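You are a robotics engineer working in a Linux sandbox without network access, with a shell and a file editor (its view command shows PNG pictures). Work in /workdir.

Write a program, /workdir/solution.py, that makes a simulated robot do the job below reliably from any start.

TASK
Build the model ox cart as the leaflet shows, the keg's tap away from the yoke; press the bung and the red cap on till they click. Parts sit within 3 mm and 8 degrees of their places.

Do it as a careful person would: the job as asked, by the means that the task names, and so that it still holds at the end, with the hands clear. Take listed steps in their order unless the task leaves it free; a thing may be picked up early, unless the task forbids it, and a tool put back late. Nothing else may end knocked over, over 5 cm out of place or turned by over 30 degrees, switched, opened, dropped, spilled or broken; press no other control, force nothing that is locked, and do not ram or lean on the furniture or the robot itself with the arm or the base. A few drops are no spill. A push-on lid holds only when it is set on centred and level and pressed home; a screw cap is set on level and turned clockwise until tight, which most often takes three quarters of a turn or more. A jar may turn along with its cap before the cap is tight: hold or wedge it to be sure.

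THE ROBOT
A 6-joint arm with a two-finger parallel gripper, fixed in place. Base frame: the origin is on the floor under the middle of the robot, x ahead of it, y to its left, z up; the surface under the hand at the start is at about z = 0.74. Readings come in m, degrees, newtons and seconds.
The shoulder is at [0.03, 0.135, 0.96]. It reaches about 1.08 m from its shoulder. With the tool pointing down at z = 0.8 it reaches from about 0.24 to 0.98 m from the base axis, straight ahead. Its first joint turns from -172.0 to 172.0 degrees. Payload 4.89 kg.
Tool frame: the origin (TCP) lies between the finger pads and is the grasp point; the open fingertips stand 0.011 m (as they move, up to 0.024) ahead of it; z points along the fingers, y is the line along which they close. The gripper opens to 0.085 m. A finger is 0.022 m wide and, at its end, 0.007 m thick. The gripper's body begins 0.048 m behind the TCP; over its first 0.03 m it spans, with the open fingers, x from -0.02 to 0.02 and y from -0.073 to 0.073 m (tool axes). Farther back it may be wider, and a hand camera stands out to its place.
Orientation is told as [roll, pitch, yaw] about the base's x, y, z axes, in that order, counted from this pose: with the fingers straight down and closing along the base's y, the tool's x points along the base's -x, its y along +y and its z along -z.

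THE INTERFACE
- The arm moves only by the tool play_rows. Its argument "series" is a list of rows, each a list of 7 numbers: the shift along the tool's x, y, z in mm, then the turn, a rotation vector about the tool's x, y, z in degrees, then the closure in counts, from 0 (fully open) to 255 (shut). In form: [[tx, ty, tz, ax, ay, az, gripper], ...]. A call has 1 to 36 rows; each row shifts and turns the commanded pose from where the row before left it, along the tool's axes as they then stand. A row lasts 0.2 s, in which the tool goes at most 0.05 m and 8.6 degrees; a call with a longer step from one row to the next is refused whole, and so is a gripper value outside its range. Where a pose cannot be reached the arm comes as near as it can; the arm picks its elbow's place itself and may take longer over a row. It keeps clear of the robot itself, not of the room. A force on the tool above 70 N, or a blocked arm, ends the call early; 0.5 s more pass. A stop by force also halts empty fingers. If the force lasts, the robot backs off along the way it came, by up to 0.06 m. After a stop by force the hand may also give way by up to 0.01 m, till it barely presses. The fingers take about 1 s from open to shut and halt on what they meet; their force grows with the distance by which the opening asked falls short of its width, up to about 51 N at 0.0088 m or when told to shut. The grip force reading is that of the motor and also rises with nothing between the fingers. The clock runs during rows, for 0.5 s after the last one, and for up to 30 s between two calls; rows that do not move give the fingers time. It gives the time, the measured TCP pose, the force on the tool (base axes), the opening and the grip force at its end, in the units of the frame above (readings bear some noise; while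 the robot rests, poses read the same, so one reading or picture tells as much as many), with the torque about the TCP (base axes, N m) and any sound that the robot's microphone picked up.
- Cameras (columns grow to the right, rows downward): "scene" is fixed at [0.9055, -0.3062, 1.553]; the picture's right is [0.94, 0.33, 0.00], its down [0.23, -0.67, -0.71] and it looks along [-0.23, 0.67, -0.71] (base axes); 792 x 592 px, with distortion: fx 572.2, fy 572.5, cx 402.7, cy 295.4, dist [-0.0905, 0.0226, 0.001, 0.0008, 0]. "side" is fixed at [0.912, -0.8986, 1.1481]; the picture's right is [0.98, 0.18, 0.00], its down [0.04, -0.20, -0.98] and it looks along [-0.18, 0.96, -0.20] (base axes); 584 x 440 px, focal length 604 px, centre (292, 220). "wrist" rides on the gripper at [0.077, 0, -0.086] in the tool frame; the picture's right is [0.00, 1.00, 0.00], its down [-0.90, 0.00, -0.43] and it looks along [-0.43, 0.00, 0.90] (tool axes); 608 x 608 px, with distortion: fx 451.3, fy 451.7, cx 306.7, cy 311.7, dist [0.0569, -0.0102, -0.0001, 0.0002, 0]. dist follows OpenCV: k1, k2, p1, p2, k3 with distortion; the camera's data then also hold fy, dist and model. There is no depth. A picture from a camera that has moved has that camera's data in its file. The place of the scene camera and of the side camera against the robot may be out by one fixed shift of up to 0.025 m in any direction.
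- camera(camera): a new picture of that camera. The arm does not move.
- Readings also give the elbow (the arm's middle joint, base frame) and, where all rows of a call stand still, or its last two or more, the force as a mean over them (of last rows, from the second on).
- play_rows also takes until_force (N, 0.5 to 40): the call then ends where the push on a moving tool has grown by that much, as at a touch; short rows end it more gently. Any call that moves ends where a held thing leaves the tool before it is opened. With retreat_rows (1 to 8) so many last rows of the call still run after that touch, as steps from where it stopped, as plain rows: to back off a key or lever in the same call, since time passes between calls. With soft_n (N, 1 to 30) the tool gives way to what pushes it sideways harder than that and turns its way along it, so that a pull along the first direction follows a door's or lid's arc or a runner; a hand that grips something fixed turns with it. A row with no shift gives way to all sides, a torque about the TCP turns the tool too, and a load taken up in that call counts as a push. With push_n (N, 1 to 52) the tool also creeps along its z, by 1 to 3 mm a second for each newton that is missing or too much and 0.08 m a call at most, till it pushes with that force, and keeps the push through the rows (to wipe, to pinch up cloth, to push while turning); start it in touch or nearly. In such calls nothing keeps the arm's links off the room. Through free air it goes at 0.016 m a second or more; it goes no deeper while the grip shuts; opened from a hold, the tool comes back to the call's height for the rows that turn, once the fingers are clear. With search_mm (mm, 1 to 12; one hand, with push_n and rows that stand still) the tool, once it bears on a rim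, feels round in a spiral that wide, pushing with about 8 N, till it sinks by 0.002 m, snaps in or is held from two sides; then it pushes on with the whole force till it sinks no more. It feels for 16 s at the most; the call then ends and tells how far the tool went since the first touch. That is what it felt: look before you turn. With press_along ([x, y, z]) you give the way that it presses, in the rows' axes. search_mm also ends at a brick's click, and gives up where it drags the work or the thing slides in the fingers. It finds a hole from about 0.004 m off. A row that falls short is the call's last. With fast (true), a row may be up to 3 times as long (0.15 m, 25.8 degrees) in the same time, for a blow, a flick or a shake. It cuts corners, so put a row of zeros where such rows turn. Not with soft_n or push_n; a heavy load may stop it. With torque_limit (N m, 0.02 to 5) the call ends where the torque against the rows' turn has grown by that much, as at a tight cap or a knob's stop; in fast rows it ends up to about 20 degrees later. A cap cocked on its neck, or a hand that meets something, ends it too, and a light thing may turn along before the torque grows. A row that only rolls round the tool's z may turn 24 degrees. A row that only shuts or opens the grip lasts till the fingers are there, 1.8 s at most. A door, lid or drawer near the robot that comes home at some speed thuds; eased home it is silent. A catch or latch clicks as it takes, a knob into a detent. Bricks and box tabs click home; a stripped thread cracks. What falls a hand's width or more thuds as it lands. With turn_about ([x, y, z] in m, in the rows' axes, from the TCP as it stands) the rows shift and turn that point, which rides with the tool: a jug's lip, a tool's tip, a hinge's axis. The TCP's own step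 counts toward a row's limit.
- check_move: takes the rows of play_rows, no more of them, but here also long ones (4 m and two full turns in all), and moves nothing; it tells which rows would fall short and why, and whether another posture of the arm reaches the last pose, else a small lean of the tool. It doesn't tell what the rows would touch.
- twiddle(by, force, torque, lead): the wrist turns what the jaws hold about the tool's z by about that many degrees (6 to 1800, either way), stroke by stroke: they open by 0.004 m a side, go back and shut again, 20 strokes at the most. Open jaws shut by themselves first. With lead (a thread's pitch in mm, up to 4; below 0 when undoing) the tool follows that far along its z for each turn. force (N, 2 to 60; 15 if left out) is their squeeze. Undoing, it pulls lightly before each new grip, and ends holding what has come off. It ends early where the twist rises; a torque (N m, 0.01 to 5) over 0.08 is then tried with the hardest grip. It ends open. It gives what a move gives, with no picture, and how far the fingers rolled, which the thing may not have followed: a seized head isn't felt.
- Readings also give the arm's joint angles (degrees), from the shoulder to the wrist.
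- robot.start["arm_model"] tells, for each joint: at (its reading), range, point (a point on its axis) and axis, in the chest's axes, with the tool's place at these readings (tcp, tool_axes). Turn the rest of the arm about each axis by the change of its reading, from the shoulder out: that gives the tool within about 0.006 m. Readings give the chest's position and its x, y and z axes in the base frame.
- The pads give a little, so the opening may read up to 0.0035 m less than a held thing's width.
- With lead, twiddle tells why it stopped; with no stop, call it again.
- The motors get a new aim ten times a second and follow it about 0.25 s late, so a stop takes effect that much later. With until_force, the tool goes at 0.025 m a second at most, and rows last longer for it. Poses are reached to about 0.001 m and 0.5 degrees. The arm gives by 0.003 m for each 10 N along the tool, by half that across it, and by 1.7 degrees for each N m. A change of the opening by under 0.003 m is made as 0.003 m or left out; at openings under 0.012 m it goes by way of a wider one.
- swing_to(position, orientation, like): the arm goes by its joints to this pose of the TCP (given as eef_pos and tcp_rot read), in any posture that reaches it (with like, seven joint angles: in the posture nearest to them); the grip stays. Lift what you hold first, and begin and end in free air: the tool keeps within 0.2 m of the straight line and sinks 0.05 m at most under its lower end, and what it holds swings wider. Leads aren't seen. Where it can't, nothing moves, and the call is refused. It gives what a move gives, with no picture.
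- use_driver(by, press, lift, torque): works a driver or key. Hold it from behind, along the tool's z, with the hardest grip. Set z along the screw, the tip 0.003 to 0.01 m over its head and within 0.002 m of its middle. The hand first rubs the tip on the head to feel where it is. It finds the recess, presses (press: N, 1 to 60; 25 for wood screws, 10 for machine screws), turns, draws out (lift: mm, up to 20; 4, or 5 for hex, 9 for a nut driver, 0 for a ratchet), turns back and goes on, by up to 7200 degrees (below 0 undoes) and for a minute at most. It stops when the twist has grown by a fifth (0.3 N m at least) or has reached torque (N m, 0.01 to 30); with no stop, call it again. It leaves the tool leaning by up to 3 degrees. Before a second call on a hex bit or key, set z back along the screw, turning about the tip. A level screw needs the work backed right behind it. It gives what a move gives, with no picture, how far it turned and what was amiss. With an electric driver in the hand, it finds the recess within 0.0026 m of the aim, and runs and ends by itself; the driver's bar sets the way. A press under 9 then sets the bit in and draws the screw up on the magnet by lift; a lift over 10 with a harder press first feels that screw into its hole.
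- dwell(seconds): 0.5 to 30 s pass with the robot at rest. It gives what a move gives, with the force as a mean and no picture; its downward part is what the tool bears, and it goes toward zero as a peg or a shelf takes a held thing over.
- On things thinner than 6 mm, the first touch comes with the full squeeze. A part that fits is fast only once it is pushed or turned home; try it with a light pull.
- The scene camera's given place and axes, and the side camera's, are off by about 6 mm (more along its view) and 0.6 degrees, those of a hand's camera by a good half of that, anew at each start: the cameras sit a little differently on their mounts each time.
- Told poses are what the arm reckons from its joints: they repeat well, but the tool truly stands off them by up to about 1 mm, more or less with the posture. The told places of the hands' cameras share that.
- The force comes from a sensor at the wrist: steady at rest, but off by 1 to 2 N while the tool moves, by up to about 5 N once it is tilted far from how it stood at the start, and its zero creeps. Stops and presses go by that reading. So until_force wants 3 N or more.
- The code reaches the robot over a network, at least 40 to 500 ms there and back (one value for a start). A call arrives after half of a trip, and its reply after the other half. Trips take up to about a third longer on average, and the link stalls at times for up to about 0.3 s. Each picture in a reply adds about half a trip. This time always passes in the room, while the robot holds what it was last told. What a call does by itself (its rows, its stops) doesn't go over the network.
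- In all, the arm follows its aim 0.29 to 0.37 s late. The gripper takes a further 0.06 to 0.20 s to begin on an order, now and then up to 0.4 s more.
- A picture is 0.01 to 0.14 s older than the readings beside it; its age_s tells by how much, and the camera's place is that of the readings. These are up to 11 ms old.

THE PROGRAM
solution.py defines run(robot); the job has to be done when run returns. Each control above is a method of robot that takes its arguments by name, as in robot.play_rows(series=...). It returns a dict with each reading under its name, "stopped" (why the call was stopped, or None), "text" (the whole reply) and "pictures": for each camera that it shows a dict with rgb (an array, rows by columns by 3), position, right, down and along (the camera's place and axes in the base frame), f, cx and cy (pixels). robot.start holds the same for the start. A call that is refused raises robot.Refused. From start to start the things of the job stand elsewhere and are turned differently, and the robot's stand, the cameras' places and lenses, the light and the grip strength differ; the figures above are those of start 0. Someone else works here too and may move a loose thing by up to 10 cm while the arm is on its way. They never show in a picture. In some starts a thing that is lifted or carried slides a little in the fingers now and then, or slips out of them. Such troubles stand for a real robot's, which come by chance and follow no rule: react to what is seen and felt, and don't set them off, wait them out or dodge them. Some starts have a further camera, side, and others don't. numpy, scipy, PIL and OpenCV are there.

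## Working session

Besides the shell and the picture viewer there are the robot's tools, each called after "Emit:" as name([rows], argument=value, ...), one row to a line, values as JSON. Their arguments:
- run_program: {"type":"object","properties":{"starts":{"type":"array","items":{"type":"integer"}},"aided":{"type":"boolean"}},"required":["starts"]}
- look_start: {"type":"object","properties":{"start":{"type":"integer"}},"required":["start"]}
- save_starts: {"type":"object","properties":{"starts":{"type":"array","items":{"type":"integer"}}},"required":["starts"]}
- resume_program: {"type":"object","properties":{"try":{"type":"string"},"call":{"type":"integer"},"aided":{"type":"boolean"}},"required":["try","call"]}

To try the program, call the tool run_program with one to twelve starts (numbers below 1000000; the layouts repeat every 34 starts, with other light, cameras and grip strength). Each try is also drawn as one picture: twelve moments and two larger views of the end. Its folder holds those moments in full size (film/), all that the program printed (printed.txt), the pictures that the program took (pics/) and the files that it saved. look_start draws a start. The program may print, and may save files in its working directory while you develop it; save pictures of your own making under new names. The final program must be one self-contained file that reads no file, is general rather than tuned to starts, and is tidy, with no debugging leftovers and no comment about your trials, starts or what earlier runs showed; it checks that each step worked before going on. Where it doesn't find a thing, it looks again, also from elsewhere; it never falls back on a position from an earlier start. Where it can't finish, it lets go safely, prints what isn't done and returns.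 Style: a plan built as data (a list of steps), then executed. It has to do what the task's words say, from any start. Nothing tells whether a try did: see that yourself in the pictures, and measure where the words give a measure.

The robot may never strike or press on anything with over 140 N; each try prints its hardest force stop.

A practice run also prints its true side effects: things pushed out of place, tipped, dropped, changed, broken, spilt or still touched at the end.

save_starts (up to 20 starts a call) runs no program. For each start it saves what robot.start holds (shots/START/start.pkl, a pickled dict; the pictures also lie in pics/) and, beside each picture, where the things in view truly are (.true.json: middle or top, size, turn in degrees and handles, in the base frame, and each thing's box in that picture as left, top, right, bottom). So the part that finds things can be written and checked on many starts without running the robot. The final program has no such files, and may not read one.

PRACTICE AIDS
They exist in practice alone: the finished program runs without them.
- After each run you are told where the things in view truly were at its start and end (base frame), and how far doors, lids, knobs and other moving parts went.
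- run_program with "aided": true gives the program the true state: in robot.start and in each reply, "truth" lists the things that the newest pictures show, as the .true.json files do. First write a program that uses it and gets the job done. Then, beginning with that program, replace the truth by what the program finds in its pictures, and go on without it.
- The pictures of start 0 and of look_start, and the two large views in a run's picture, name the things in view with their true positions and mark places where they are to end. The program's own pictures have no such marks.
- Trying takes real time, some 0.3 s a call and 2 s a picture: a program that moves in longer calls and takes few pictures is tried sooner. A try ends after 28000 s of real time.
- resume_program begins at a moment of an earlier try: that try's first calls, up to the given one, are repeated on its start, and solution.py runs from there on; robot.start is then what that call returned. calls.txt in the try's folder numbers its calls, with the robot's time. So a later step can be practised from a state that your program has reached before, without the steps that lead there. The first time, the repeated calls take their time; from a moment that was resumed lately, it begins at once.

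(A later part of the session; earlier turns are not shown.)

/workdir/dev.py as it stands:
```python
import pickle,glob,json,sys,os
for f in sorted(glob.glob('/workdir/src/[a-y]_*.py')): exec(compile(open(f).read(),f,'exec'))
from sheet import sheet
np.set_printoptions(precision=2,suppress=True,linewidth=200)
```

```bash
cd /workdir && cat src/i_job.py src/z_dev.py lg.sh rv.py fake.py
```

```text
# ---------------------------------------------------------------- the job

# A part's place is given in its host's frame, and out is the shift from which it comes in.
Step = namedtuple("Step", "action kind host place out", defaults=[None] * 4)

PLAN = [
    Step("survey", "table"),
    *[Step("fit", "wheel", "frame", lying(Y, at=(-45, 67 * side, 78)), 61 * side * Y) for side in (1, -1)],
    *[Step("fit", "pin", "frame", pose((-45, 91.8 * side, 85.8)), 28 * Z) for side in (1, -1)],
    *[Step("fit", "saddle", "frame", pose((x, 0, 104)), 17 * Z) for x in (-73, -17)],
    Step("fit", "keg", "frame", pose((-45, 0, 140)), 20 * Z),
    Step("fit", "bung", "keg", pose((0, 0, 28.5)), 14 * Z),
    Step("press", "bung"),
    *[Step("fit", "stake", "frame", pose((x, y, 104)), 18 * Z) for x, y in STAKE_HOLES],
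    Step("fit", "yoke", "frame", pose((135.4, 0, 104)), 28 * Z),
    Step("fit", "cap", "frame", pose((135.4, 0, 118)), 14 * Z),
    Step("press", "cap"),
    Step("check", "cart"),
]
LIFT, STAND_OFF, TRIES = 30 * Z, 42, 8
CLICKS = ("bung", "cap")


def squared(T, pinch):
    """A part's pose in the hand once the pads have centred it and turned it square to them."""
    axis = T[:3, :3] @ pinch.axis
    T = pivoted(T, swing(axis, np.sign(axis[1]) * Y), np.array(pinch.centre, float))
    return shifted(T, -apply(T, pinch.centre)[1] * Y)


class Builder:
    """Carries out the steps of the plan. For each step that is done, done holds the part that it dealt with."""

    def __init__(self, robot):
        self.scene = Scene(robot)
        self.arm, self.done, self.move = self.scene.arm, {}, None

    def host(self, step):
        return self.scene.all(step.host)[0]

    def goal(self, step):
        T = self.host(step).T
        return T @ step.place, T[:3, :3] @ step.out

    def undo(self, part):
        """Counts a part, and what sits on it, as loose again."""
        for rider in [part] + [t for t in self.scene.things if t.host is part]:
            self.done = {number: thing for number, thing in self.done.items() if thing is not rider}
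            rider.host = None

    # ---- handling one part

    def take(self, part):
        scene, arm, stance, grasp = self.scene, self.arm, self.move.take, self.move.grasp
        part.T, lift = stance.tool @ inv(grasp.T), self.move.origin.out
        scene.travel(shifted(stance.tool, STAND_OFF * stance.way))
        if not scene.refit(part, scene.look(), (1.5, 1.5, 0.4, 1, 1, 3), scene.bodies(part)):
            part.host = None
            raise Setback(f"the {part.kind} is not where it was")
        tool = part.T @ grasp.T
        arm.open_to(stance.opening)
        arm.line(shifted(tool, STAND_OFF * stance.way))
        stopped = arm.feel(tool, 8) and apart(arm.at, tool)[0] > 2
        part.host = None
        if not stopped:
            arm.shut()
        if stopped or not -4.5 < arm.opening - grasp.pinch.width < 2:
            arm.open_to(stance.opening)
            arm.line(shifted(tool, STAND_OFF * stance.way))
            raise Setback(f"the fingers did not get hold of the {part.kind}")
        scene.held, scene.in_hand = part, squared(inv(arm.at) @ part.T, grasp.pinch)
        if arm.feel(shifted(arm.aim, lift), 40, 4):
            raise Setback(f"the {part.kind} did not come along")

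    def sight(self, host):
        """Corrects the poses of the held part, which may have slid, and of its host from one picture."""
        scene, view, part = self.scene, self.scene.look(), self.scene.held
        others, pivot = scene.bodies(), np.array(self.move.grasp.pinch.centre, float)
        stiff = stiffness((2, 0.3, 2, 0.7, 5, 0.7), view.tool[:3, :3])
        best = (-1, None)
        for x, z, tip in sorted(itertools.product((0, -5, 5), (0, -4, 4, 9), (0, -12, 12, -25, 25)), key=np.linalg.norm):
            T = view.tool @ shifted(pivoted(scene.in_hand, turn(Y, tip), pivot), (x, 0, z))
            T = fit(part.shape, T, [view], stiff, others, (12, 8, 5, 3, 2), pivot=pivot)
            best = max(best, (agreement(part.shape, T, [view], others)[0] - np.linalg.norm((x, z, tip / 3)) / 150, T), key=lambda b: b[0])
            if best[0] > 0.62:
                break
        scene.in_hand = inv(view.tool) @ best[1]
        if host:
            spread = (1.5, 1.5, 1, 0.1, 0.1, 1) if host.kind == "frame" else (1, 1, 1, 3, 3, 2)
            if not scene.refit(host, view, spread, scene.bodies(host) + [(part.shape, best[1])], (6, 4, 3, 2)):
                self.doubted = host
                raise Setback(f"the {host.kind} is not where it was")

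    def holds(self):
        return self.arm.opening > self.move.grasp.pinch.width - 6

    def let_go(self, stance):
        scene, arm = self.scene, self.arm
        scene.held.T, scene.held = arm.at @ scene.in_hand, None
        arm.open_to(stance.opening)
        arm.feel(shifted(arm.aim, STAND_OFF * stance.way), 15, 5)

    def put(self, site, stance, step=None):
        """Brings the held part to a site, which is the place of a step or else a resting place."""
        scene, arm, part = self.scene, self.arm, self.scene.held
        goal, out = site.T, site.out
        scene.travel(shifted(stance.tool, out + 14 * unit(out)))
        for attempt in range(3):
            self.sight(step and self.host(step))
            if step:
                goal, out = self.goal(step)
            tool = nearest_alike(part.kind, goal, arm.aim @ scene.in_hand) @ inv(scene.in_hand)
            if step and scene.room().clearance(tool, arm.opening) < -1.5:
                raise Setback(f"the {part.kind} has slid too far in the fingers")
            arm.line(shifted(tool, out))
            beyond = 0 if part.kind == "wheel" and step else 2
            arm.feel(shifted(tool, -beyond * unit(out)), 9, 2)
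            short = (arm.at - tool)[:3, 3] @ unit(out)
            if not self.holds():
                raise Setback(f"the {part.kind} slipped out")
            if not step or short < (6 if part.kind in CLICKS else 2.5):
                return self.let_go(stance)
            arm.line(shifted(tool, out + 5 * unit(out)))
        raise Setback(f"the {part.kind} does not go in")

    def sits(self, step, part, views):
        """Tells whether the views show a part in its place."""
        goal, others = nearest_alike(part.kind, self.goal(step)[0], part.T), self.scene.bodies(part)
        spread = (2, 0.5, 0.5, 6, 1, 1) if part.kind == "keg" else (0.4, 0.4, 3, 3, 3, 2)
        T = fit(part.shape, part.T, views, stiffness(spread, goal[:3, :3]), others, (6, 4, 3, 2), goal, 0 * X)
        self.scene.move(part, T)
        far, turned = apart(T, nearest_alike(part.kind, goal, T))
        proud = part.kind in CLICKS and list(self.done.values()).count(part) < 2
        return merit(part.shape, T, views, others, self.scene.palette) > 0.35 and far < (7 if proud else 2.7) and turned < 7 + 8 * proud

    def recover(self):
        """Empties the hand after a setback: notes where a part fell, or puts it back."""
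        scene, arm, part = self.scene, self.arm, self.scene.held
        if part and self.holds():
            try:
                self.put(self.move.origin, self.move.take)
            except Setback:
                if self.holds():
                    raise
        if scene.held:
            part.T, scene.held = pose(arm.at[:3, 3] * (1, 1, 0) + TABLE * Z) @ RESTS[part.kind][0], None
            arm.feel(shifted(arm.aim, 25 * Z), 10, 5)

    # ---- the steps

    def survey(self, number, step):
        self.scene.survey()

    def fit(self, number, step):
        scene = self.scene
        spares = [t for t in scene.all(step.kind) if t not in self.done.values()]
        part = min(spares, key=lambda t: np.linalg.norm(t.middle - self.goal(step)[0][:3, 3]))
        for _ in range(7):
            if not part.host:
                scene.locate(part)
            room = scene.room(part)
            goal = Site(room, part.kind, *self.goal(step))
            self.move = next_move(Site(room, part.kind, part.T, LIFT), goal, lambda: scene.free_places(part, 3))
            if not self.move:
                raise Setback(f"the hand can't get at the {part.kind}")
            self.arm.open_to(85 if part.host is None else self.move.take.opening)
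            self.take(part)
            self.put(self.move.site, self.move.put, step if self.move.site is goal else None)
            if self.move.site is goal and self.sits(step, part, [scene.look()]):
                part.host = self.host(step)
                return part
        raise Setback(f"the {part.kind} is not in its place")

    def press(self, number, step):
        scene, arm, part = self.scene, self.arm, self.done[number - 1]
        top, room = apply(part.T, part.shape.hi * Z), scene.room(part)
        tools = [pose(top + (fingertip(0) + 8) * Z, looking(yaw)) for yaw in range(0, 360, 15)]
        tool = min(tools, key=lambda T: arm.kinematics.strain(T) - min(room.clearance(T, 0), 10) + apart(T, arm.aim)[1] / 100)
        scene.travel(shifted(tool, 15 * Z))
        arm.shut()
        arm.heard = ""
        arm.feel(shifted(tool, -20 * Z), 4, 2)
        for force in (15, 30, 50):
            if "click" not in arm.heard:
                arm.play([arm.aim] * 8, push_n=force)
        arm.aim = arm.at
        arm.line(shifted(tool, 45 * Z))
        if "click" not in arm.heard:
            raise Setback(f"the {part.kind} did not click")
        return part

    def check(self, number, step):
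        scene, frame = self.scene, self.scene.all("frame")[0]
        views = scene.views_of(frame, 4, 330, (0, 20))
        for n, part in list(self.done.items()):
            if PLAN[n].action == "fit" and not self.sits(PLAN[n], part, views):
                print("not in place:", n, part.kind)

    def build(self):
        """Works through the plan, and returns the steps that could not be done."""
        setbacks = [0] * len(PLAN)
        while True:
            left = [n for n in range(len(PLAN)) if n not in self.done]
            if not left or setbacks[left[0]] >= TRIES:
                return left
            number, step = left[0], PLAN[left[0]]
            try:
                self.done[number] = getattr(self, step.action)(number, step)
            except Setback as setback:
                print(f"{step.action} {step.kind}: {setback}")
                setbacks[number] += 1
                self.recover()


def run(robot):
    builder = Builder(robot)
    left = builder.build()
    print("Not done: " + ", ".join(f"{PLAN[n].action} {PLAN[n].kind}" for n in left) if left else "The ox cart is built.")


# ======== dev hooks
import pickle, time, traceback, os
np.set_printoptions(precision=2, suppress=True, linewidth=200)
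LOG = open('log.txt', 'w'); EV = []; T0 = time.time(); NP = [0]; B = [None]; NC = [0]
def P(*a): print(f'[{NC[0]} p{NP[0]} {time.time()-T0:.0f}s]', *a, file=LOG, flush=True)
def d6(A, Bb): return np.r_[Bb[:3, 3] - A[:3, 3], rotvec(Bb[:3, :3] @ A[:3, :3].T)]
def wrap(cls, name):
    def deco(f):
        old = getattr(cls, name)
        setattr(cls, name, lambda self, *a, **k: f(old, self, *a, **k))
    return deco
def snap(tag, **k):
    sc = B[0].scene
    EV.append(dict(tag=tag, pic=NP[0], call=NC[0], mount=sc.mount, told=sc.told, opening=sc.arm.opening, in_hand=sc.in_hand, held=sc.things.index(sc.held) if sc.held else None,
                   fitted={n: sc.things.index(t) for n, t in B[0].done.items() if t in sc.things},
                   things=[(t.kind, t.T, sc.things.index(t.host) if t.host in sc.things else None) for t in sc.things], **k))
    pickle.dump(EV, open('ev.pkl', 'wb'))
AG = [0, 0]; _agreement = agreement
def agreement(shape, *a):
    r = _agreement(shape, *a)
    if B[0] and B[0].scene.held and shape is B[0].scene.held.shape: AG[:] = max(AG[0], r[0]), AG[1] + 1
    return r
class Spy:
    def __init__(s, r): s.r = r; s.start = r.start; s.Refused = r.Refused; s.truth = None
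    def camera(s, **k):
        r = s.r.camera(**k); NP[0] += 1; NC[0] += 1; p = r['pictures'][k['camera']]; s.truth = r.get('truth')
        os.makedirs('mine', exist_ok=True)
        pickle.dump(dict(p, rgb=cv2.imencode('.jpg', np.asarray(p['rgb']), [1, 98, cv2.IMWRITE_JPEG_SAMPLING_FACTOR, cv2.IMWRITE_JPEG_SAMPLING_FACTOR_444])[1], truth=s.truth), open(f'mine/{NP[0]}.pkl', 'wb')); return r
    def play_rows(s, **k):
        r = s.r.play_rows(**k); NC[0] += 1
        extra = [l for l in r['text'].split('\n') if not l.startswith(('t:', 'eef', 'tcp', 'contact', 'wrist', 'grip', 'joint', 'elbow', 'chest', 'mean', 'stopped in row'))]
        if extra or (r['stopped'] and 'as was asked' not in r['stopped']): P('  TEXT', r['stopped'], extra, r['contact_force'])
        return r
@wrap(Builder, '__init__')
def _(old, s, robot): old(s, Spy(robot)); B[0] = s
@wrap(Scene, 'survey')
def _(old, s):
    old(s); P('survey', s.mount[:3, 3], d6(np.eye(4), s.arm.pads), [(t.kind, t.middle[:2].round().tolist()) for t in s.things if not t.host]); snap('survey'); pickle.dump(s.palette.astype('f2'), open('pal.pkl', 'wb'))
@wrap(Scene, 'spot')
def _(old, s, kind, views, *a, **k):
    v, T = old(s, kind, views, *a, **k); th = k.get('thing') or (a[2] if len(a) > 2 else None)
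    P('  spot', kind, len(views), round(v, 2), '' if T is None else d6(th.T, T) if th else T[:3, 3].round()); snap('spot', kind=kind, n=len(views), T=T); return v, T
@wrap(Scene, 'refit')
def _(old, s, thing, view, spread, others, *a):
    T = thing.T; ok = old(s, thing, view, spread, others, *a)
    P('  refit', thing.kind, ok, round(merit(thing.shape, thing.T, [view], others, s.palette), 2), d6(T, thing.T)); snap('refit'); return ok
@wrap(Builder, 'take')
def _(old, s, part):
    move = s.move
    P('take', part.kind, part.middle, 'cost', round(move.cost, 1), 'tilt', round(angle(move.take.tool[:3, 2], -Z)), round(angle(move.put.tool[:3, 2], -Z)), move.grasp.pinch[:3], 'open', move.take.opening, move.put.opening)
    old(s, part); P('  held', round(s.arm.opening, 1), s.arm.force, d6(inv(move.grasp.T), s.scene.in_hand))
@wrap(Builder, 'sight')
def _(old, s, *a):
    T = s.scene.in_hand; AG[:] = 0, 0; r = old(s, *a); P('  sight', round(AG[0], 2), AG[1], d6(T, s.scene.in_hand)); snap('sight'); return r
@wrap(Arm, 'feel')
def _(old, s, T, force, *a):
    e = d6(s.aim, s.at); r = old(s, T, force, *a); P('  feel', force, r, 'before', e[:3], 'after', d6(T, s.at), s.force); return r
@wrap(Builder, 'sits')
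def _(old, s, step, part, views):
    r = old(s, step, part, views); g = nearest_alike(part.kind, s.goal(step)[0], part.T); D = inv(g) @ part.T
    P('  sits', part.kind, r, round(merit(part.shape, part.T, views, s.scene.bodies(part), s.scene.palette), 2), D[:3, 3], rotvec(D[:3, :3])); snap('sits'); return r
_run = run
def run(robot):
    try: _run(robot)
    except Exception: P(traceback.format_exc()); print(traceback.format_exc()[-600:])
    P('end')
_print = print
def print(*a, **k):
    _print(*a, **k)
    if 'file' not in k: P('PRINT', *a)
#!/bin/bash
# lg.sh run from to [grep -v pattern]
f=$(ls -d runs/$(printf %03d ${1%%_*})_start$( [[ $1 == *_* ]] && echo ${1##*_} || echo '*') | head -1)/log.txt
awk -v a=$2 -v b=$3 '{n=substr($1,2)+0; if(n>=a&&n<=b)print}' $f | grep -v "feel 40 False\|feel 15 False\|${4:-zzzz}" | sed 's/array(//g; s/  */ /g; s/\[ /[/g' | cut -c1-${W:-170}
from fake import *
def getrun(r): return sorted(glob.glob(f'/workdir/runs/{int(str(r).split("_")[0]):03d}_start{str(r).split("_")[1] if "_" in str(r) else "*"}'))[0]
def pic(run,n):
    p=pickle.load(open(f'{run}/mine/{n}.pkl','rb')); p['rgb']=cv2.imdecode(p['rgb'],1); return p
def events(run): return pickle.load(open(f'{run}/ev.pkl','rb'))
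def restore(run,e):
    b=Builder(Fake(0)); sc=b.scene; sc.mount,sc.told=e['mount'],e['told']; sc.arm.opening=e['opening']
    sc.things=[Thing(k,T) for k,T,h in e['things']]
    for t,(k,T,h) in zip(sc.things,e['things']): t.host=sc.things[h] if h is not None else None
    sc.held=sc.things[e['held']] if e['held'] is not None else None; sc.in_hand=e['in_hand']
    b.done={n:sc.things[i] for n,i in e['fitted'].items()}
    if os.path.exists(f'{run}/pal.pkl'): sc.palette=pickle.load(open(f'{run}/pal.pkl','rb')).astype('f4')
    return b,sc
def overlay(sc,v,s=1.5,extra=(),box=None):
    im=cv2.resize(v.rgb[:,:,::-1],None,fx=s,fy=s,interpolation=cv2.INTER_CUBIC)
    B=sc.bodies()+([(sc.held.shape,v.tool@sc.in_hand)] if sc.held else [])+list(extra)
    for i,(S,T) in enumerate(B+[(pads_shape(round(sc.arm.opening,1)),v.tool)]):
        bl=v.blockers
        if i==len(B): v.blockers=[]
        t=Trace(S,T,v,B[:i]+B[i+1:],count=500).search(2); v.blockers=bl
        for u,o,c in zip(t.uv,t.offset,t.contrast):
            p=(u+.5)*s-.5; cv2.circle(im,(int(p[0]*16),int(p[1]*16)),11,(0,255,0) if abs(o)<1 and c>.05 else (255,0,255),-1,cv2.LINE_AA,4)
    if box: im=im[int(box[1]*s):int(box[3]*s),int(box[0]*s):int(box[2]*s)]
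    return im
if __name__=='__main__':
    run=getrun(sys.argv[1]); E=events(run); ims=[]; s=float(os.environ.get('S',1.2)); box=eval(os.environ.get('BOX','None'))
    for n in map(int,sys.argv[2:]):
        m=min([e['pic'] for e in E if e['pic']>=n] or [E[-1]['pic']]); e=[e for e in E if e['pic']==m][-1]
        b,sc=restore(run,e); v=sc.view(pic(run,n))
        ims.append(overlay(sc,v,s,[(SHAPES[e['kind']],e['T'])] if e['tag']=='spot' and e['T'] is not None else [],box) if not os.environ.get('RAW') else cv2.resize(v.rgb[:,:,::-1],None,fx=s,fy=s))
    sheet(ims,'v/a.png',int(os.environ.get('C',2 if len(ims) in (2,4) else 3)),1,sys.argv[2:])
from dev import *
import time
class Fake:
    """kinematic stand-in for the robot, for offline tests"""
    def __init__(s,n):
        s.start=pickle.load(open(f'/workdir/shots/{n}/start.pkl','rb')); s.T=told_pose(s.start); s.w=.0851; s.rows=0; s.calls=0
    def play_rows(s,series,**kw):
        for r in series:
            assert np.linalg.norm(r[:3])<=50 and np.linalg.norm(r[3:6])<=8.6,r
            s.T=s.T@pose(r[:3],from_rotvec(r[3:6])); s.w=(85.3-.3355*r[6])/1000; s.rows+=1
        s.calls+=1
        return dict(eef_pos=list(s.T[:3,3]/1000),tcp_rot=list(Rotation.from_matrix(s.T[:3,:3]@TOOL_DOWN).as_euler('xyz',degrees=True)),gripper_width=s.w,contact_force=[0,0,0],stopped=None,text='')
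GT=pickle.load(open('/workdir/v/gt.pkl','rb')); MO=pickle.load(open('/workdir/v/mounts.pkl','rb'))
def sym(k,A,B):
    d=np.linalg.norm(apply(A,SHAPES[k].middle)-apply(B,SHAPES[k].middle)); i={'keg':0}.get(k,2)
    a=angle(A[:3,i],B[:3,i]); a=min(a,180-a) if k=='wheel' else a
    if k in('frame','board','stake rack','wheel rack','saddle','yoke','keg'):
        b=angle(A[:3,1],B[:3,1]); a=max(a,min(b,180-b) if k in('wheel rack','saddle','yoke') else b)
    return d,a
```

```bash
cd /workdir && ls runs | tail -30 | tr '\n' ' '; echo; ls runs/010_start12; W=150 ./lg.sh 10 0 140 | head -90
```

```text
002_start1 004_start0 005_start1 006_start19 007_start0 007_start12 007_start13 007_start16 007_start2 007_start21 007_start23 007_start29 007_start3 007_start5 007_start7 007_start9 008_start0 009_start12 010_start12 
calls.txt
ev.pkl
film
film.png
log.txt
mine
pal.pkl
pics
printed.txt
solution.py
[27 p13 31s] spot frame 13 0.78 [563. 456. 740.]
[27 p13 32s] spot full board 13 0.77 [804. 107. 740.]
[27 p13 33s] spot full stake rack 13 0.73 [329. 698. 740.]
[27 p13 34s] spot full wheel rack 13 0.8 [267. 549. 740.]
[27 p13 34s] spot hem 13 0.9 [615. 780. 742.]
[27 p13 35s] spot hem 13 0.46 [872. 393. 740.]
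[36 p17 63s] spot keg 17 0.95 [679. 246. 786.]
[36 p17 68s] spot saddle 17 0.78 [916. 168. 751.]
[36 p17 73s] spot saddle 17 0.71 [654. 113. 753.]
[36 p17 77s] spot pin 17 0.91 [454. 278. 746.]
[36 p17 81s] spot pin 17 0.91 [416. 826. 747.]
[36 p17 85s] spot bung 17 0.9 [744. 17. 748.]
[36 p17 89s] spot cap 17 0.95 [882. 253. 741.]
[36 p17 89s] survey [77.07 2.2 -86.7 ] [0.6 0.91 -0.15 -0.03 -0.01 0.12] [('frame', [562.0, 456.0]), ('board', [739.0, 178.0]), ('stake rack', [349.0,
[37 p17 105s] take wheel [287.55 579.76 805.61] cost 0.3 tilt 0 0 ((0, 44, 0), [0., 0., 1.]), 12) open 23 23
[40 p18 112s] refit wheel True 0.82 [0.02 -0.13 -0.28 0.31 -0.17 -0.16]
[42 p18 115s] feel 8 False before [0.6 0.34 -0.2 ] after [0.46 0.58 -0.59 0.15 -0.15 -0.11] [0.3 0. 1.3]
[44 p18 121s] held 12.2 [0.1 0.2 -1.7] [-0.03 -0. -0.59 0. -0.03 0. ]
[46 p19 128s] refit frame True 0.62 [-0.37 -0.17 0.12 -0.02 0.01 -0.03]
[46 p19 128s] sight 0.96 1 [0.74 0.22 0.35 -0.56 0.66 -0.11]
[48 p19 140s] feel 9 False before [0.13 0.21 -0.3 ] after [0.01 -1.13 -0.31 0.08 -0.19 0.06] [2.7 -0.5 2.5]
[51 p20 145s] sits wheel True 0.85 [0.22 -0.31 -0.35] [-0.27 0.06 -0. ]
[51 p20 145s] take wheel [243.69 517.69 805.61] cost 0.3 tilt 0 0 ((0, 44, 0), [0., 0., 1.]), 12) open 23 23
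[53 p21 148s] refit wheel True 0.86 [0.63 1.02 -0.08 0.13 0.05 -0.13]
[55 p21 151s] feel 8 False before [0.21 0.09 0.5 ] after [0.4 -0.27 0.32 0.04 0.07 0.25] [0. 0.2 0.2]
[57 p21 156s] held 12.2 [0.1 1. -2. ] [-0.37 0. 0.42 -0. 0.09 -0. ]
[59 p22 160s] refit frame True 0.67 [0.16 -0.35 0.02 -0.01 -0.02 -0.17]
[59 p22 160s] sight 0.93 1 [1.04 0.19 -0.03 -0.55 0.76 0.05]
[61 p22 171s] feel 9 False before [0.27 0.36 0. ] after [-0.48 -0.02 0.8 -0.35 0.22 0.07] [-4.4 -4.5 1.2]
[64 p23 176s] sits wheel True 0.73 [-0.67 0.14 -1.07] [0.46 0.02 -0. ]
[69 p25 184s] spot pin 2 0.94 [0.1 -0.13 0.52 -0.12 -0.22 -0.32]
[69 p25 185s] take pin [453.1 278.67 746.67] cost 9.3 tilt 60 30 ((0, 0, 9.5), [0., 1., 0.]), 13) open 24 24
[71 p26 189s] refit pin True 0.91 [0.19 -0.25 -0.29 0.04 -0. 0.04]
[74 p26 193s] feel 8 False before [-0.11 -0.16 0.35] after [0.44 -0.13 0.5 0.27 -0.19 -0.04] [0.5 -0.5 0.2]
[76 p26 197s] held 12.8 [0.9 -0.1 -0.8] [-0.2 0. 0.64 -0. 0.02 -0. ]
[78 p27 204s] refit frame True 0.79 [-0.58 -0. -0.59 -0.05 -0.01 0.05]
[78 p27 204s] sight 0.8 1 [0.97 0.12 -1.31 0.12 -0.89 -0.06]
[80 p27 210s] feel 9 False before [-0.28 0.39 -0.32] after [0.39 1.47 3.34 -0.07 -0.54 0.09] [2.8 1.8 6.8]
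[83 p28 214s] sits pin True 0.87 [0.28 0.33 -0.15] [-4.31 0.95 0. ]
[88 p30 223s] spot pin 2 0.88 [-0.13 -0.14 -0.16 -0.06 -0.01 -0.7 ]
[88 p30 225s] take pin [416.26 826.01 746.8 ] cost 0.2 tilt 0 0 ((0, 0, 9.5), [0., 1., 0.]), 13) open 24 24
[90 p31 231s] refit pin True 0.93 [-0.1 -0.31 -0.08 0.17 -0.3 -0.01]
[93 p31 235s] feel 8 False before [-0.1 0.11 -0.21] after [0.15 -0.04 -0.4 0.2 -0.02 0.17] [0.1 0.4 0.8]
[95 p31 239s] held 12.8 [-0.4 0.5 -0.8] [-0.33 -0. 0.02 0. -0.12 -0. ]
[98 p32 251s] sight 0.94 1 [0.1 -0.01 -0.35 0.01 -0.01 -0.11]
[100 p32 255s] feel 9 False before [0.32 0.19 -0.87] after [0.65 0.38 2.36 0.09 -0.14 -0. ] [-1. -0.7 8.8]
[107 p34 266s] spot pin 2 0.91 [0.37 0.48 -0.43 -0.03 -0.03 -0.21]
[107 p34 266s] take pin [351.06 400.89 746.37] cost 8.6 tilt 60 30 ((0, 0, 9.5), [0., 1., 0.]), 13) open 24 24
[109 p35 272s] refit pin True 0.9 [0.11 -0.23 -0.25 -0.09 -0.08 -0.1 ]
[112 p35 276s] feel 8 False before [-0.25 0.34 -0.01] after [0.44 -0.61 0.59 0.19 -0.06 0.09] [0.4 -0.3 0.1]
[114 p35 279s] held 12.5 [0.6 0.3 -1.2] [-0.27 -0. 0.99 -0. -0.09 -0. ]
[116 p36 286s] refit frame True 0.82 [1.99 1.84 0.4 0.14 -0.1 -0.22]
[116 p36 286s] sight 0.82 1 [1.08 0.07 -1.25 -0.3 -0.32 0.18]
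[118 p36 291s] feel 9 True before [0.05 -0.32 0.09] after [-0.69 -1.01 5.23 -0.15 0.19 -0.1 ] [-0.9 0.2 0. ]
[120 p37 293s] refit frame True 0.78 [-0.07 0.14 -0. 0.1 -0.05 0.08]
[120 p37 293s] sight 0.83 1 [1.44 0.12 0.89 -0.24 1.77 0.16]
[122 p37 296s] feel 9 True before [-0.19 -0.04 0.4 ] after [-0.46 -0.27 25.28 0.11 0.05 -0.01] [-1.2 0.2 -0.3]
[124 p38 298s] refit frame True 0.86 [0.01 0.09 0.1 0.02 -0.05 -0.05]
[124 p38 298s] sight 0.89 1 [-0.36 -0.25 0.44 0.16 -0.24 -0.1 ]
[126 p38 304s] feel 9 True before [0.29 -0.11 0.23] after [-0.49 -1.07 3.23 0.14 -0.03 -0.01] [-0.2 0.6 0.8]
[129 p39 307s] sits pin True 0.83 [0.36 0.76 0.89] [-4.91 -2.17 0. ]
[134 p41 316s] spot saddle 2 0.85 [0.06 0.27 0.89 0.27 -0. -0.14]
[134 p41 316s] take saddle [652.75 112.75 758.71] cost 2.2 tilt 15 0 ((0, 0, 6), [1., 0., 0.]), 14) open 25 25
[136 p42 321s] refit saddle True 0.83 [0. -0.04 -0.21 0.16 0.21 0.04]
[139 p42 325s] feel 8 False before [-0.05 0.04 0.12] after [-0.38 0.45 -0.44 0.25 -0.05 0.08] [0. 0.5 0.1]
```

```bash
cd /workdir && tail -5 runs/010_start12/calls.txt | cut -c1-200; ls -la --time-style=full-iso runs/*/printed.txt | awk '{print $7,$9}' | cut -c1-8,19- | tail -25; nproc; free -m
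```

```text
413 1034.4 s play_rows
414 1036.8 s play_rows
415 1039.2 s play_rows
416 1041.6 s play_rows
417 1043.0 s play_rows
23:49:12 runs/004_start0/printed.txt
23:54:17 runs/005_start1/printed.txt
23:59:30 runs/006_start19/printed.txt
00:25:51 runs/007_start0/printed.txt
00:24:43 runs/007_start12/printed.txt
00:24:42 runs/007_start13/printed.txt
00:25:04 runs/007_start16/printed.txt
00:24:59 runs/007_start2/printed.txt
00:24:20 runs/007_start21/printed.txt
00:24:20 runs/007_start23/printed.txt
00:24:20 runs/007_start29/printed.txt
00:25:04 runs/007_start3/printed.txt
00:24:40 runs/007_start5/printed.txt
00:24:19 runs/007_start7/printed.txt
00:25:03 runs/007_start9/printed.txt
00:50:49 runs/008_start0/printed.txt
01:12:56 runs/009_start12/printed.txt
01:32:42 runs/010_start12/printed.txt
2
               total        used        free      shared  buff/cache   available
Mem:            3984         340        3520          13         344        3644
Swap:              0           0           0
```

```bash
cd /workdir && W=190 ./lg.sh 10 140 420 | grep -v "refit\|spot" | cut -c1-170 | head -90
```

```text
[141 p42 328s] held 14.1 [0.3 0.6 -0.9] [-0.35 0. -0.34 -0. 0.08 -0. ]
[143 p43 333s] sight 0.97 1 [0.02 -0.02 0.24 0.57 -0.43 -0.01]
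[145 p43 337s] feel 9 False before [0. 0.38 0.01] after [-0.15 0.21 2.02 -0.07 -0.11 0.07] [-0.3 0.6 4.3]
[148 p44 341s] sits saddle True 0.86 [0.15 -0.34 0.15] [0.83 -0.18 0.2 ]
[153 p46 351s] take saddle [915.62 168.39 756.01] cost 1.8 tilt 0 0 ((0, 0, 6), [1., 0., 0.]), 14) open 25 25
[158 p47 357s] feel 8 False before [0.54 -0.13 -0.36] after [0.46 -0.11 -0.71 -0.02 -0.02 0.09] [-0.2 0.6 0.5]
[160 p47 361s] held 14.1 [-0.2 0.4 -0.5] [0.41 0. -0.61 -0. 0.03 -0. ]
[162 p48 366s] sight 0.99 1 [-0.5 0. -0.12 -0.3 -0.07 -0.06]
[164 p48 371s] feel 9 False before [0.7 0.09 -0.81] after [0.38 -0.04 1.84 -0.1 0.06 0.22] [-1.4 -0.1 7.5]
[167 p49 375s] sits saddle True 0.87 [-0.23 -0.38 0.23] [0.94 0.03 0.08]
[175 p52 394s] take keg [669.19 238.43 787.22] cost 0.0 tilt 0 0 ((0, 0, 0), [0., 1., 0.]), 57) open 68 68
[180 p53 405s] feel 8 False before [-0.09 0.3 -0.09] after [0.62 0.48 -0.43 0.14 0.12 -0.24] [-0.3 0.3 0.5]
[182 p53 409s] held 57.0 [-0.5 0.8 -1.6] [0.71 0. -0.13 -0. -0.01 0. ]
[184 p54 416s] sight 0.9 1 [0.98 0.04 -0.12 0.26 0.03 -0.22]
[186 p54 420s] feel 9 False before [-0.25 -0.11 0.16] after [-0.21 0.32 3.43 0.01 0.1 0.01] [-0.5 -0.4 5.7]
[189 p55 425s] sits keg True 0.86 [-0.37 -0.46 0.5 ] [-0.23 0.11 0.01]
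[194 p57 436s] take bung [742.02 12.9 749.17] cost 8.3 tilt 53 37 ((0, 0, 13.5), [0., 1., 0.]), 18) open 29 29
[199 p58 446s] feel 8 False before [0.13 -0.1 -0.12] after [-0.01 0.15 0.73 -0.29 0. -0.07] [-0.3 0.5 -0.9]
[201 p58 449s] held 17.3 [-0.6 0.6 -1.6] [-0.57 0. 0.43 -0. 0.26 -0. ]
[204 p59 459s] sight 0.87 1 [1.47 -0.01 1.17 -0.08 -0.04 0.07]
[206 p59 463s] feel 9 True before [-0.32 -0.27 0.04] after [-0.29 -0.34 8.85 0.26 -0.37 0.17] [-0.5 0.8 1.3]
[208 p60 465s] sight 0.83 1 [-0.14 -0.06 0.18 0.17 -0.09 -0.16]
[210 p60 470s] feel 9 True before [0.36 -0.06 -0.73] after [0.08 -0.16 9.34 0.3 -0.13 -0.16] [-0.4 0. 1.7]
[212 p61 472s] sight 0.85 1 [0.48 0.02 -0.37 -0.08 2.65 0.04]
[214 p61 477s] feel 9 True before [-0.07 0.07 -0.72] after [0.05 0.04 8.97 -0.05 -0.01 -0.03] [-0.2 0.2 0.7]
[215 p61 479s] PRINT fit bung: the bung does not go in
[218 p62 487s] sight 0.99 1 [0.09 0. -0.03 0.07 0.1 -0.08]
[220 p62 491s] feel 9 False before [-0.2 -0.01 -0.2 ] after [-0.29 -0.01 2.51 0.04 -0.24 -0.05] [-0.8 1.4 4.2]
[227 p64 503s] take bung [740.93 13.76 749.49] cost 8.4 tilt 53 37 ((0, 0, 13.5), [0., 1., 0.]), 18) open 29 29
[232 p65 512s] feel 8 False before [0.32 0.25 0.31] after [0.66 0.15 -0.85 0.01 -0.14 -0.16] [0.1 1. -1.7]
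[234 p65 515s] held 17.6 [-0.7 -0.2 -1.9] [0.24 0. -0.7 -0. -0.07 -0. ]
[237 p66 524s] sight 0.85 1 [0.08 0.39 0.01 0.12 -0.53 -0.04]
[239 p66 530s] feel 9 True before [0.19 -0.31 -0.57] after [0.21 -0.43 9.09 0.26 -0.12 -0.1 ] [-0.6 0.5 1.4]
[241 p67 532s] sight 0.84 1 [0.16 -0.05 -0.26 0.36 0.67 -0.23]
[243 p67 537s] feel 9 True before [0.21 0.06 -0.79] after [0.16 0.34 9.47 -0.34 -0.05 0.28] [-1. -0.1 1.3]
[245 p68 540s] sight 0.86 1 [0.18 -0.02 -0.12 0.31 1.5 -0.24]
[247 p68 545s] feel 9 True before [-0.63 -0.11 -0.4 ] after [-0.52 -0.33 9.42 0.19 -0.37 -0.19] [-0.9 -0.5 2.1]
[248 p68 547s] PRINT fit bung: the bung does not go in
[249 p68 552s] TEXT stopped in row 23: the held thing left the tool; the commanded pose is now the measured one ['heard: thud'] [-0.2, 1.0, -1.1]
[250 p68 554s] feel 10 False before [0. 0. 0.] after [-0.6 0. 0.3 -0.18 -0.08 0. ] [-0.6 0.3 -1.8]
[261 p72 582s] take bung [747.38 98.63 767.53] cost 6.3 tilt 15 0 ((0, 0, 4.5), [0., 0., 1.]), 25) open 36 36
[267 p73 595s] feel 8 False before [0.41 -0.12 0.22] after [-0.09 -0.19 0.72 0.03 0.03 0.12] [0.4 0.8 0.4]
[269 p73 599s] held 25.0 [-0.1 0.2 -0.4] [-0.18 -0. -0.25 0. 0.04 -0. ]
[271 p74 604s] sight 0.98 1 [1.21 0.13 0.26 -0.4 0.5 -0.76]
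[273 p74 609s] feel 9 False before [-0.01 -1.04 0.26] after [0.19 -1.28 2.37 0.22 -0.03 -0.06] [-1.2 -0.7 8.7]
[280 p76 620s] take bung [347.59 395.68 749.28] cost 8.1 tilt 60 30 ((0, 0, 11), [0., 1., 0.]), 18) open 29 29
[286 p77 631s] feel 8 False before [0.24 -0.13 -0.25] after [-0.25 -0.08 0.84 -0.16 0.18 -0.16] [0.5 -0.1 0. ]
[288 p77 634s] held 17.9 [0.1 -0.7 -0.9] [-0.97 0. 0.39 -0. -0.41 0. ]
[290 p78 639s] sight 0.85 1 [0.57 -0. -0.31 0.08 0.16 -0.02]
[292 p78 644s] feel 9 True before [0.14 -0.11 0.03] after [-0.31 -0.57 9.04 -0.11 -0.14 -0.05] [-1.4 0.4 1.3]
[294 p79 646s] sight 0.86 1 [0.35 0.03 -0.28 -0.05 1.36 0.11]
[296 p79 650s] feel 9 True before [0.29 0.32 -0.27] after [0.03 0.55 9.11 0.13 0.08 0.42] [-0.4 0.2 1.4]
[298 p80 652s] sight 0.84 1 [0.22 -0.13 -0.19 0.35 2.36 -0.22]
[300 p80 656s] feel 9 True before [-0.03 0.28 -0.49] after [0.37 0.11 9.29 0.39 -0.3 0.08] [-1.2 0.9 1.4]
[301 p80 658s] PRINT fit bung: the bung does not go in
[303 p81 664s] sight 0.97 1 [0.63 -0.13 -0.56 0.2 4.08 -0.14]
[305 p81 667s] feel 9 False before [-0.41 -0.29 0.49] after [-0.38 -0.51 2.4 0.21 0.24 0.02] [-0.8 -1.6 8.5]
[313 p83 680s] take bung [344.11 392.95 749.27] cost 8.2 tilt 60 30 ((0, 0, 11), [0., 1., 0.]), 18) open 29 29
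[319 p84 689s] feel 8 False before [-0.53 -0.29 0.27] after [-0.26 -0.61 1.39 -0.21 -0.24 0.06] [0.1 -0.6 0.1]
[321 p84 692s] held 17.9 [-0.3 -0.7 -1.1] [-1.23 -0. 0.93 0. -0.28 0. ]
[323 p85 698s] sight 0.86 1 [0.38 -0.13 -0.62 0.48 -1.16 -0.22]
[325 p85 702s] feel 9 True before [0.08 -0.16 0.31] after [-0.45 -0.61 9.34 0.09 -0.43 -0.16] [-1.3 -0.3 1.5]
[327 p86 705s] sight 0.85 1 [0.35 0.03 -0.35 -0.02 1.48 0.03]
[329 p86 708s] feel 9 True before [0.55 0.13 -0.53] after [0.18 -0.1 9.23 -0.02 -0.11 0.24] [-0.3 0.4 1.4]
[331 p87 711s] sight 0.87 1 [0.57 0.04 -0.42 -0.15 3.76 0.15]
[333 p87 715s] feel 9 True before [0.12 0.34 -0.62] after [-0.15 0.07 9.21 0.33 0.09 -0.13] [-1.4 -0.1 1.7]
[334 p87 716s] PRINT fit bung: the bung does not go in
[336 p88 722s] sight 0.95 1 [0.36 -0.02 -0.26 -0.09 2.62 0.06]
[338 p88 725s] feel 9 False before [-0.01 -0.29 0.46] after [0.19 -0.31 2.25 -0.13 0.18 0.2 ] [0. -0.6 4.8]
[346 p90 737s] take bung [345.93 395.2 749.13] cost 8.2 tilt 60 30 ((0, 0, 11), [0., 1., 0.]), 18) open 29 29
[352 p91 746s] feel 8 False before [0.44 -0.19 0.5 ] after [-0.78 0.64 0.52 -0.19 -0.15 -0.13] [0.3 -0.9 -0.4]
[354 p91 748s] held 17.6 [0.5 -0.9 -1.1] [-0.88 0. -0.5 0. 0.24 0. ]
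[356 p92 754s] sight 0.84 1 [0.62 0.04 -0.49 -0.15 0.43 0.14]
[358 p92 759s] feel 9 True before [-0.27 0.62 0.12] after [-0.2 0.28 7.86 0.21 -0.47 -0.1 ] [-0.8 -0.1 1.4]
[361 p93 762s] sits bung True 0.39 [-0.07 0.22 5.03] [0.55 -0.45 0. ]
[364 p93 766s] feel 4 True before [0.16 0.23 -1.07] after [0.03 0.13 14.81 -0.19 0.09 0.09] [-0.1 -0.5 1.3]
[367 p93 776s] TEXT None ['heard: snap'] [-7.0, -5.3, 49.0]
[368 p93 777s] PRINT press bung: the bung did not click
[371 p93 781s] feel 4 True before [0.09 -0.23 0.18] after [0.14 0.04 6.5 -0.11 -0.12 -0.42] [-0.1 -0.4 1.4]
[375 p93 793s] PRINT press bung: the bung did not click
[378 p93 797s] feel 4 True before [0.23 -0.05 -0.14] after [0.33 0.33 6.61 0.1 -0.05 0.09] [-0.1 -0.1 0.6]
[382 p93 808s] PRINT press bung: the bung did not click
[385 p93 812s] feel 4 True before [0.37 0.27 0.53] after [0.53 0.93 6.61 0.03 0.16 0.08] [-0.4 0.2 0.5]
[389 p93 823s] PRINT press bung: the bung did not click
[392 p93 827s] feel 4 True before [-0.28 -0.16 0.22] after [-0.26 0.03 6.51 0.03 0.16 -0.32] [-0.1 -0.3 0.7]
[396 p93 838s] PRINT press bung: the bung did not click
[399 p93 842s] feel 4 True before [0.16 -0.4 0.04] after [0.73 0.02 6.61 0.03 0.16 0.18] [0. 0.6 0.7]
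[403 p93 854s] PRINT press bung: the bung did not click
[406 p93 859s] feel 4 True before [0.03 0.27 -0.16] after [0.14 0.73 6.41 -0.11 0.3 -0.32] [-0.2 0.2 1.1]
[410 p93 872s] PRINT press bung: the bung did not click
```

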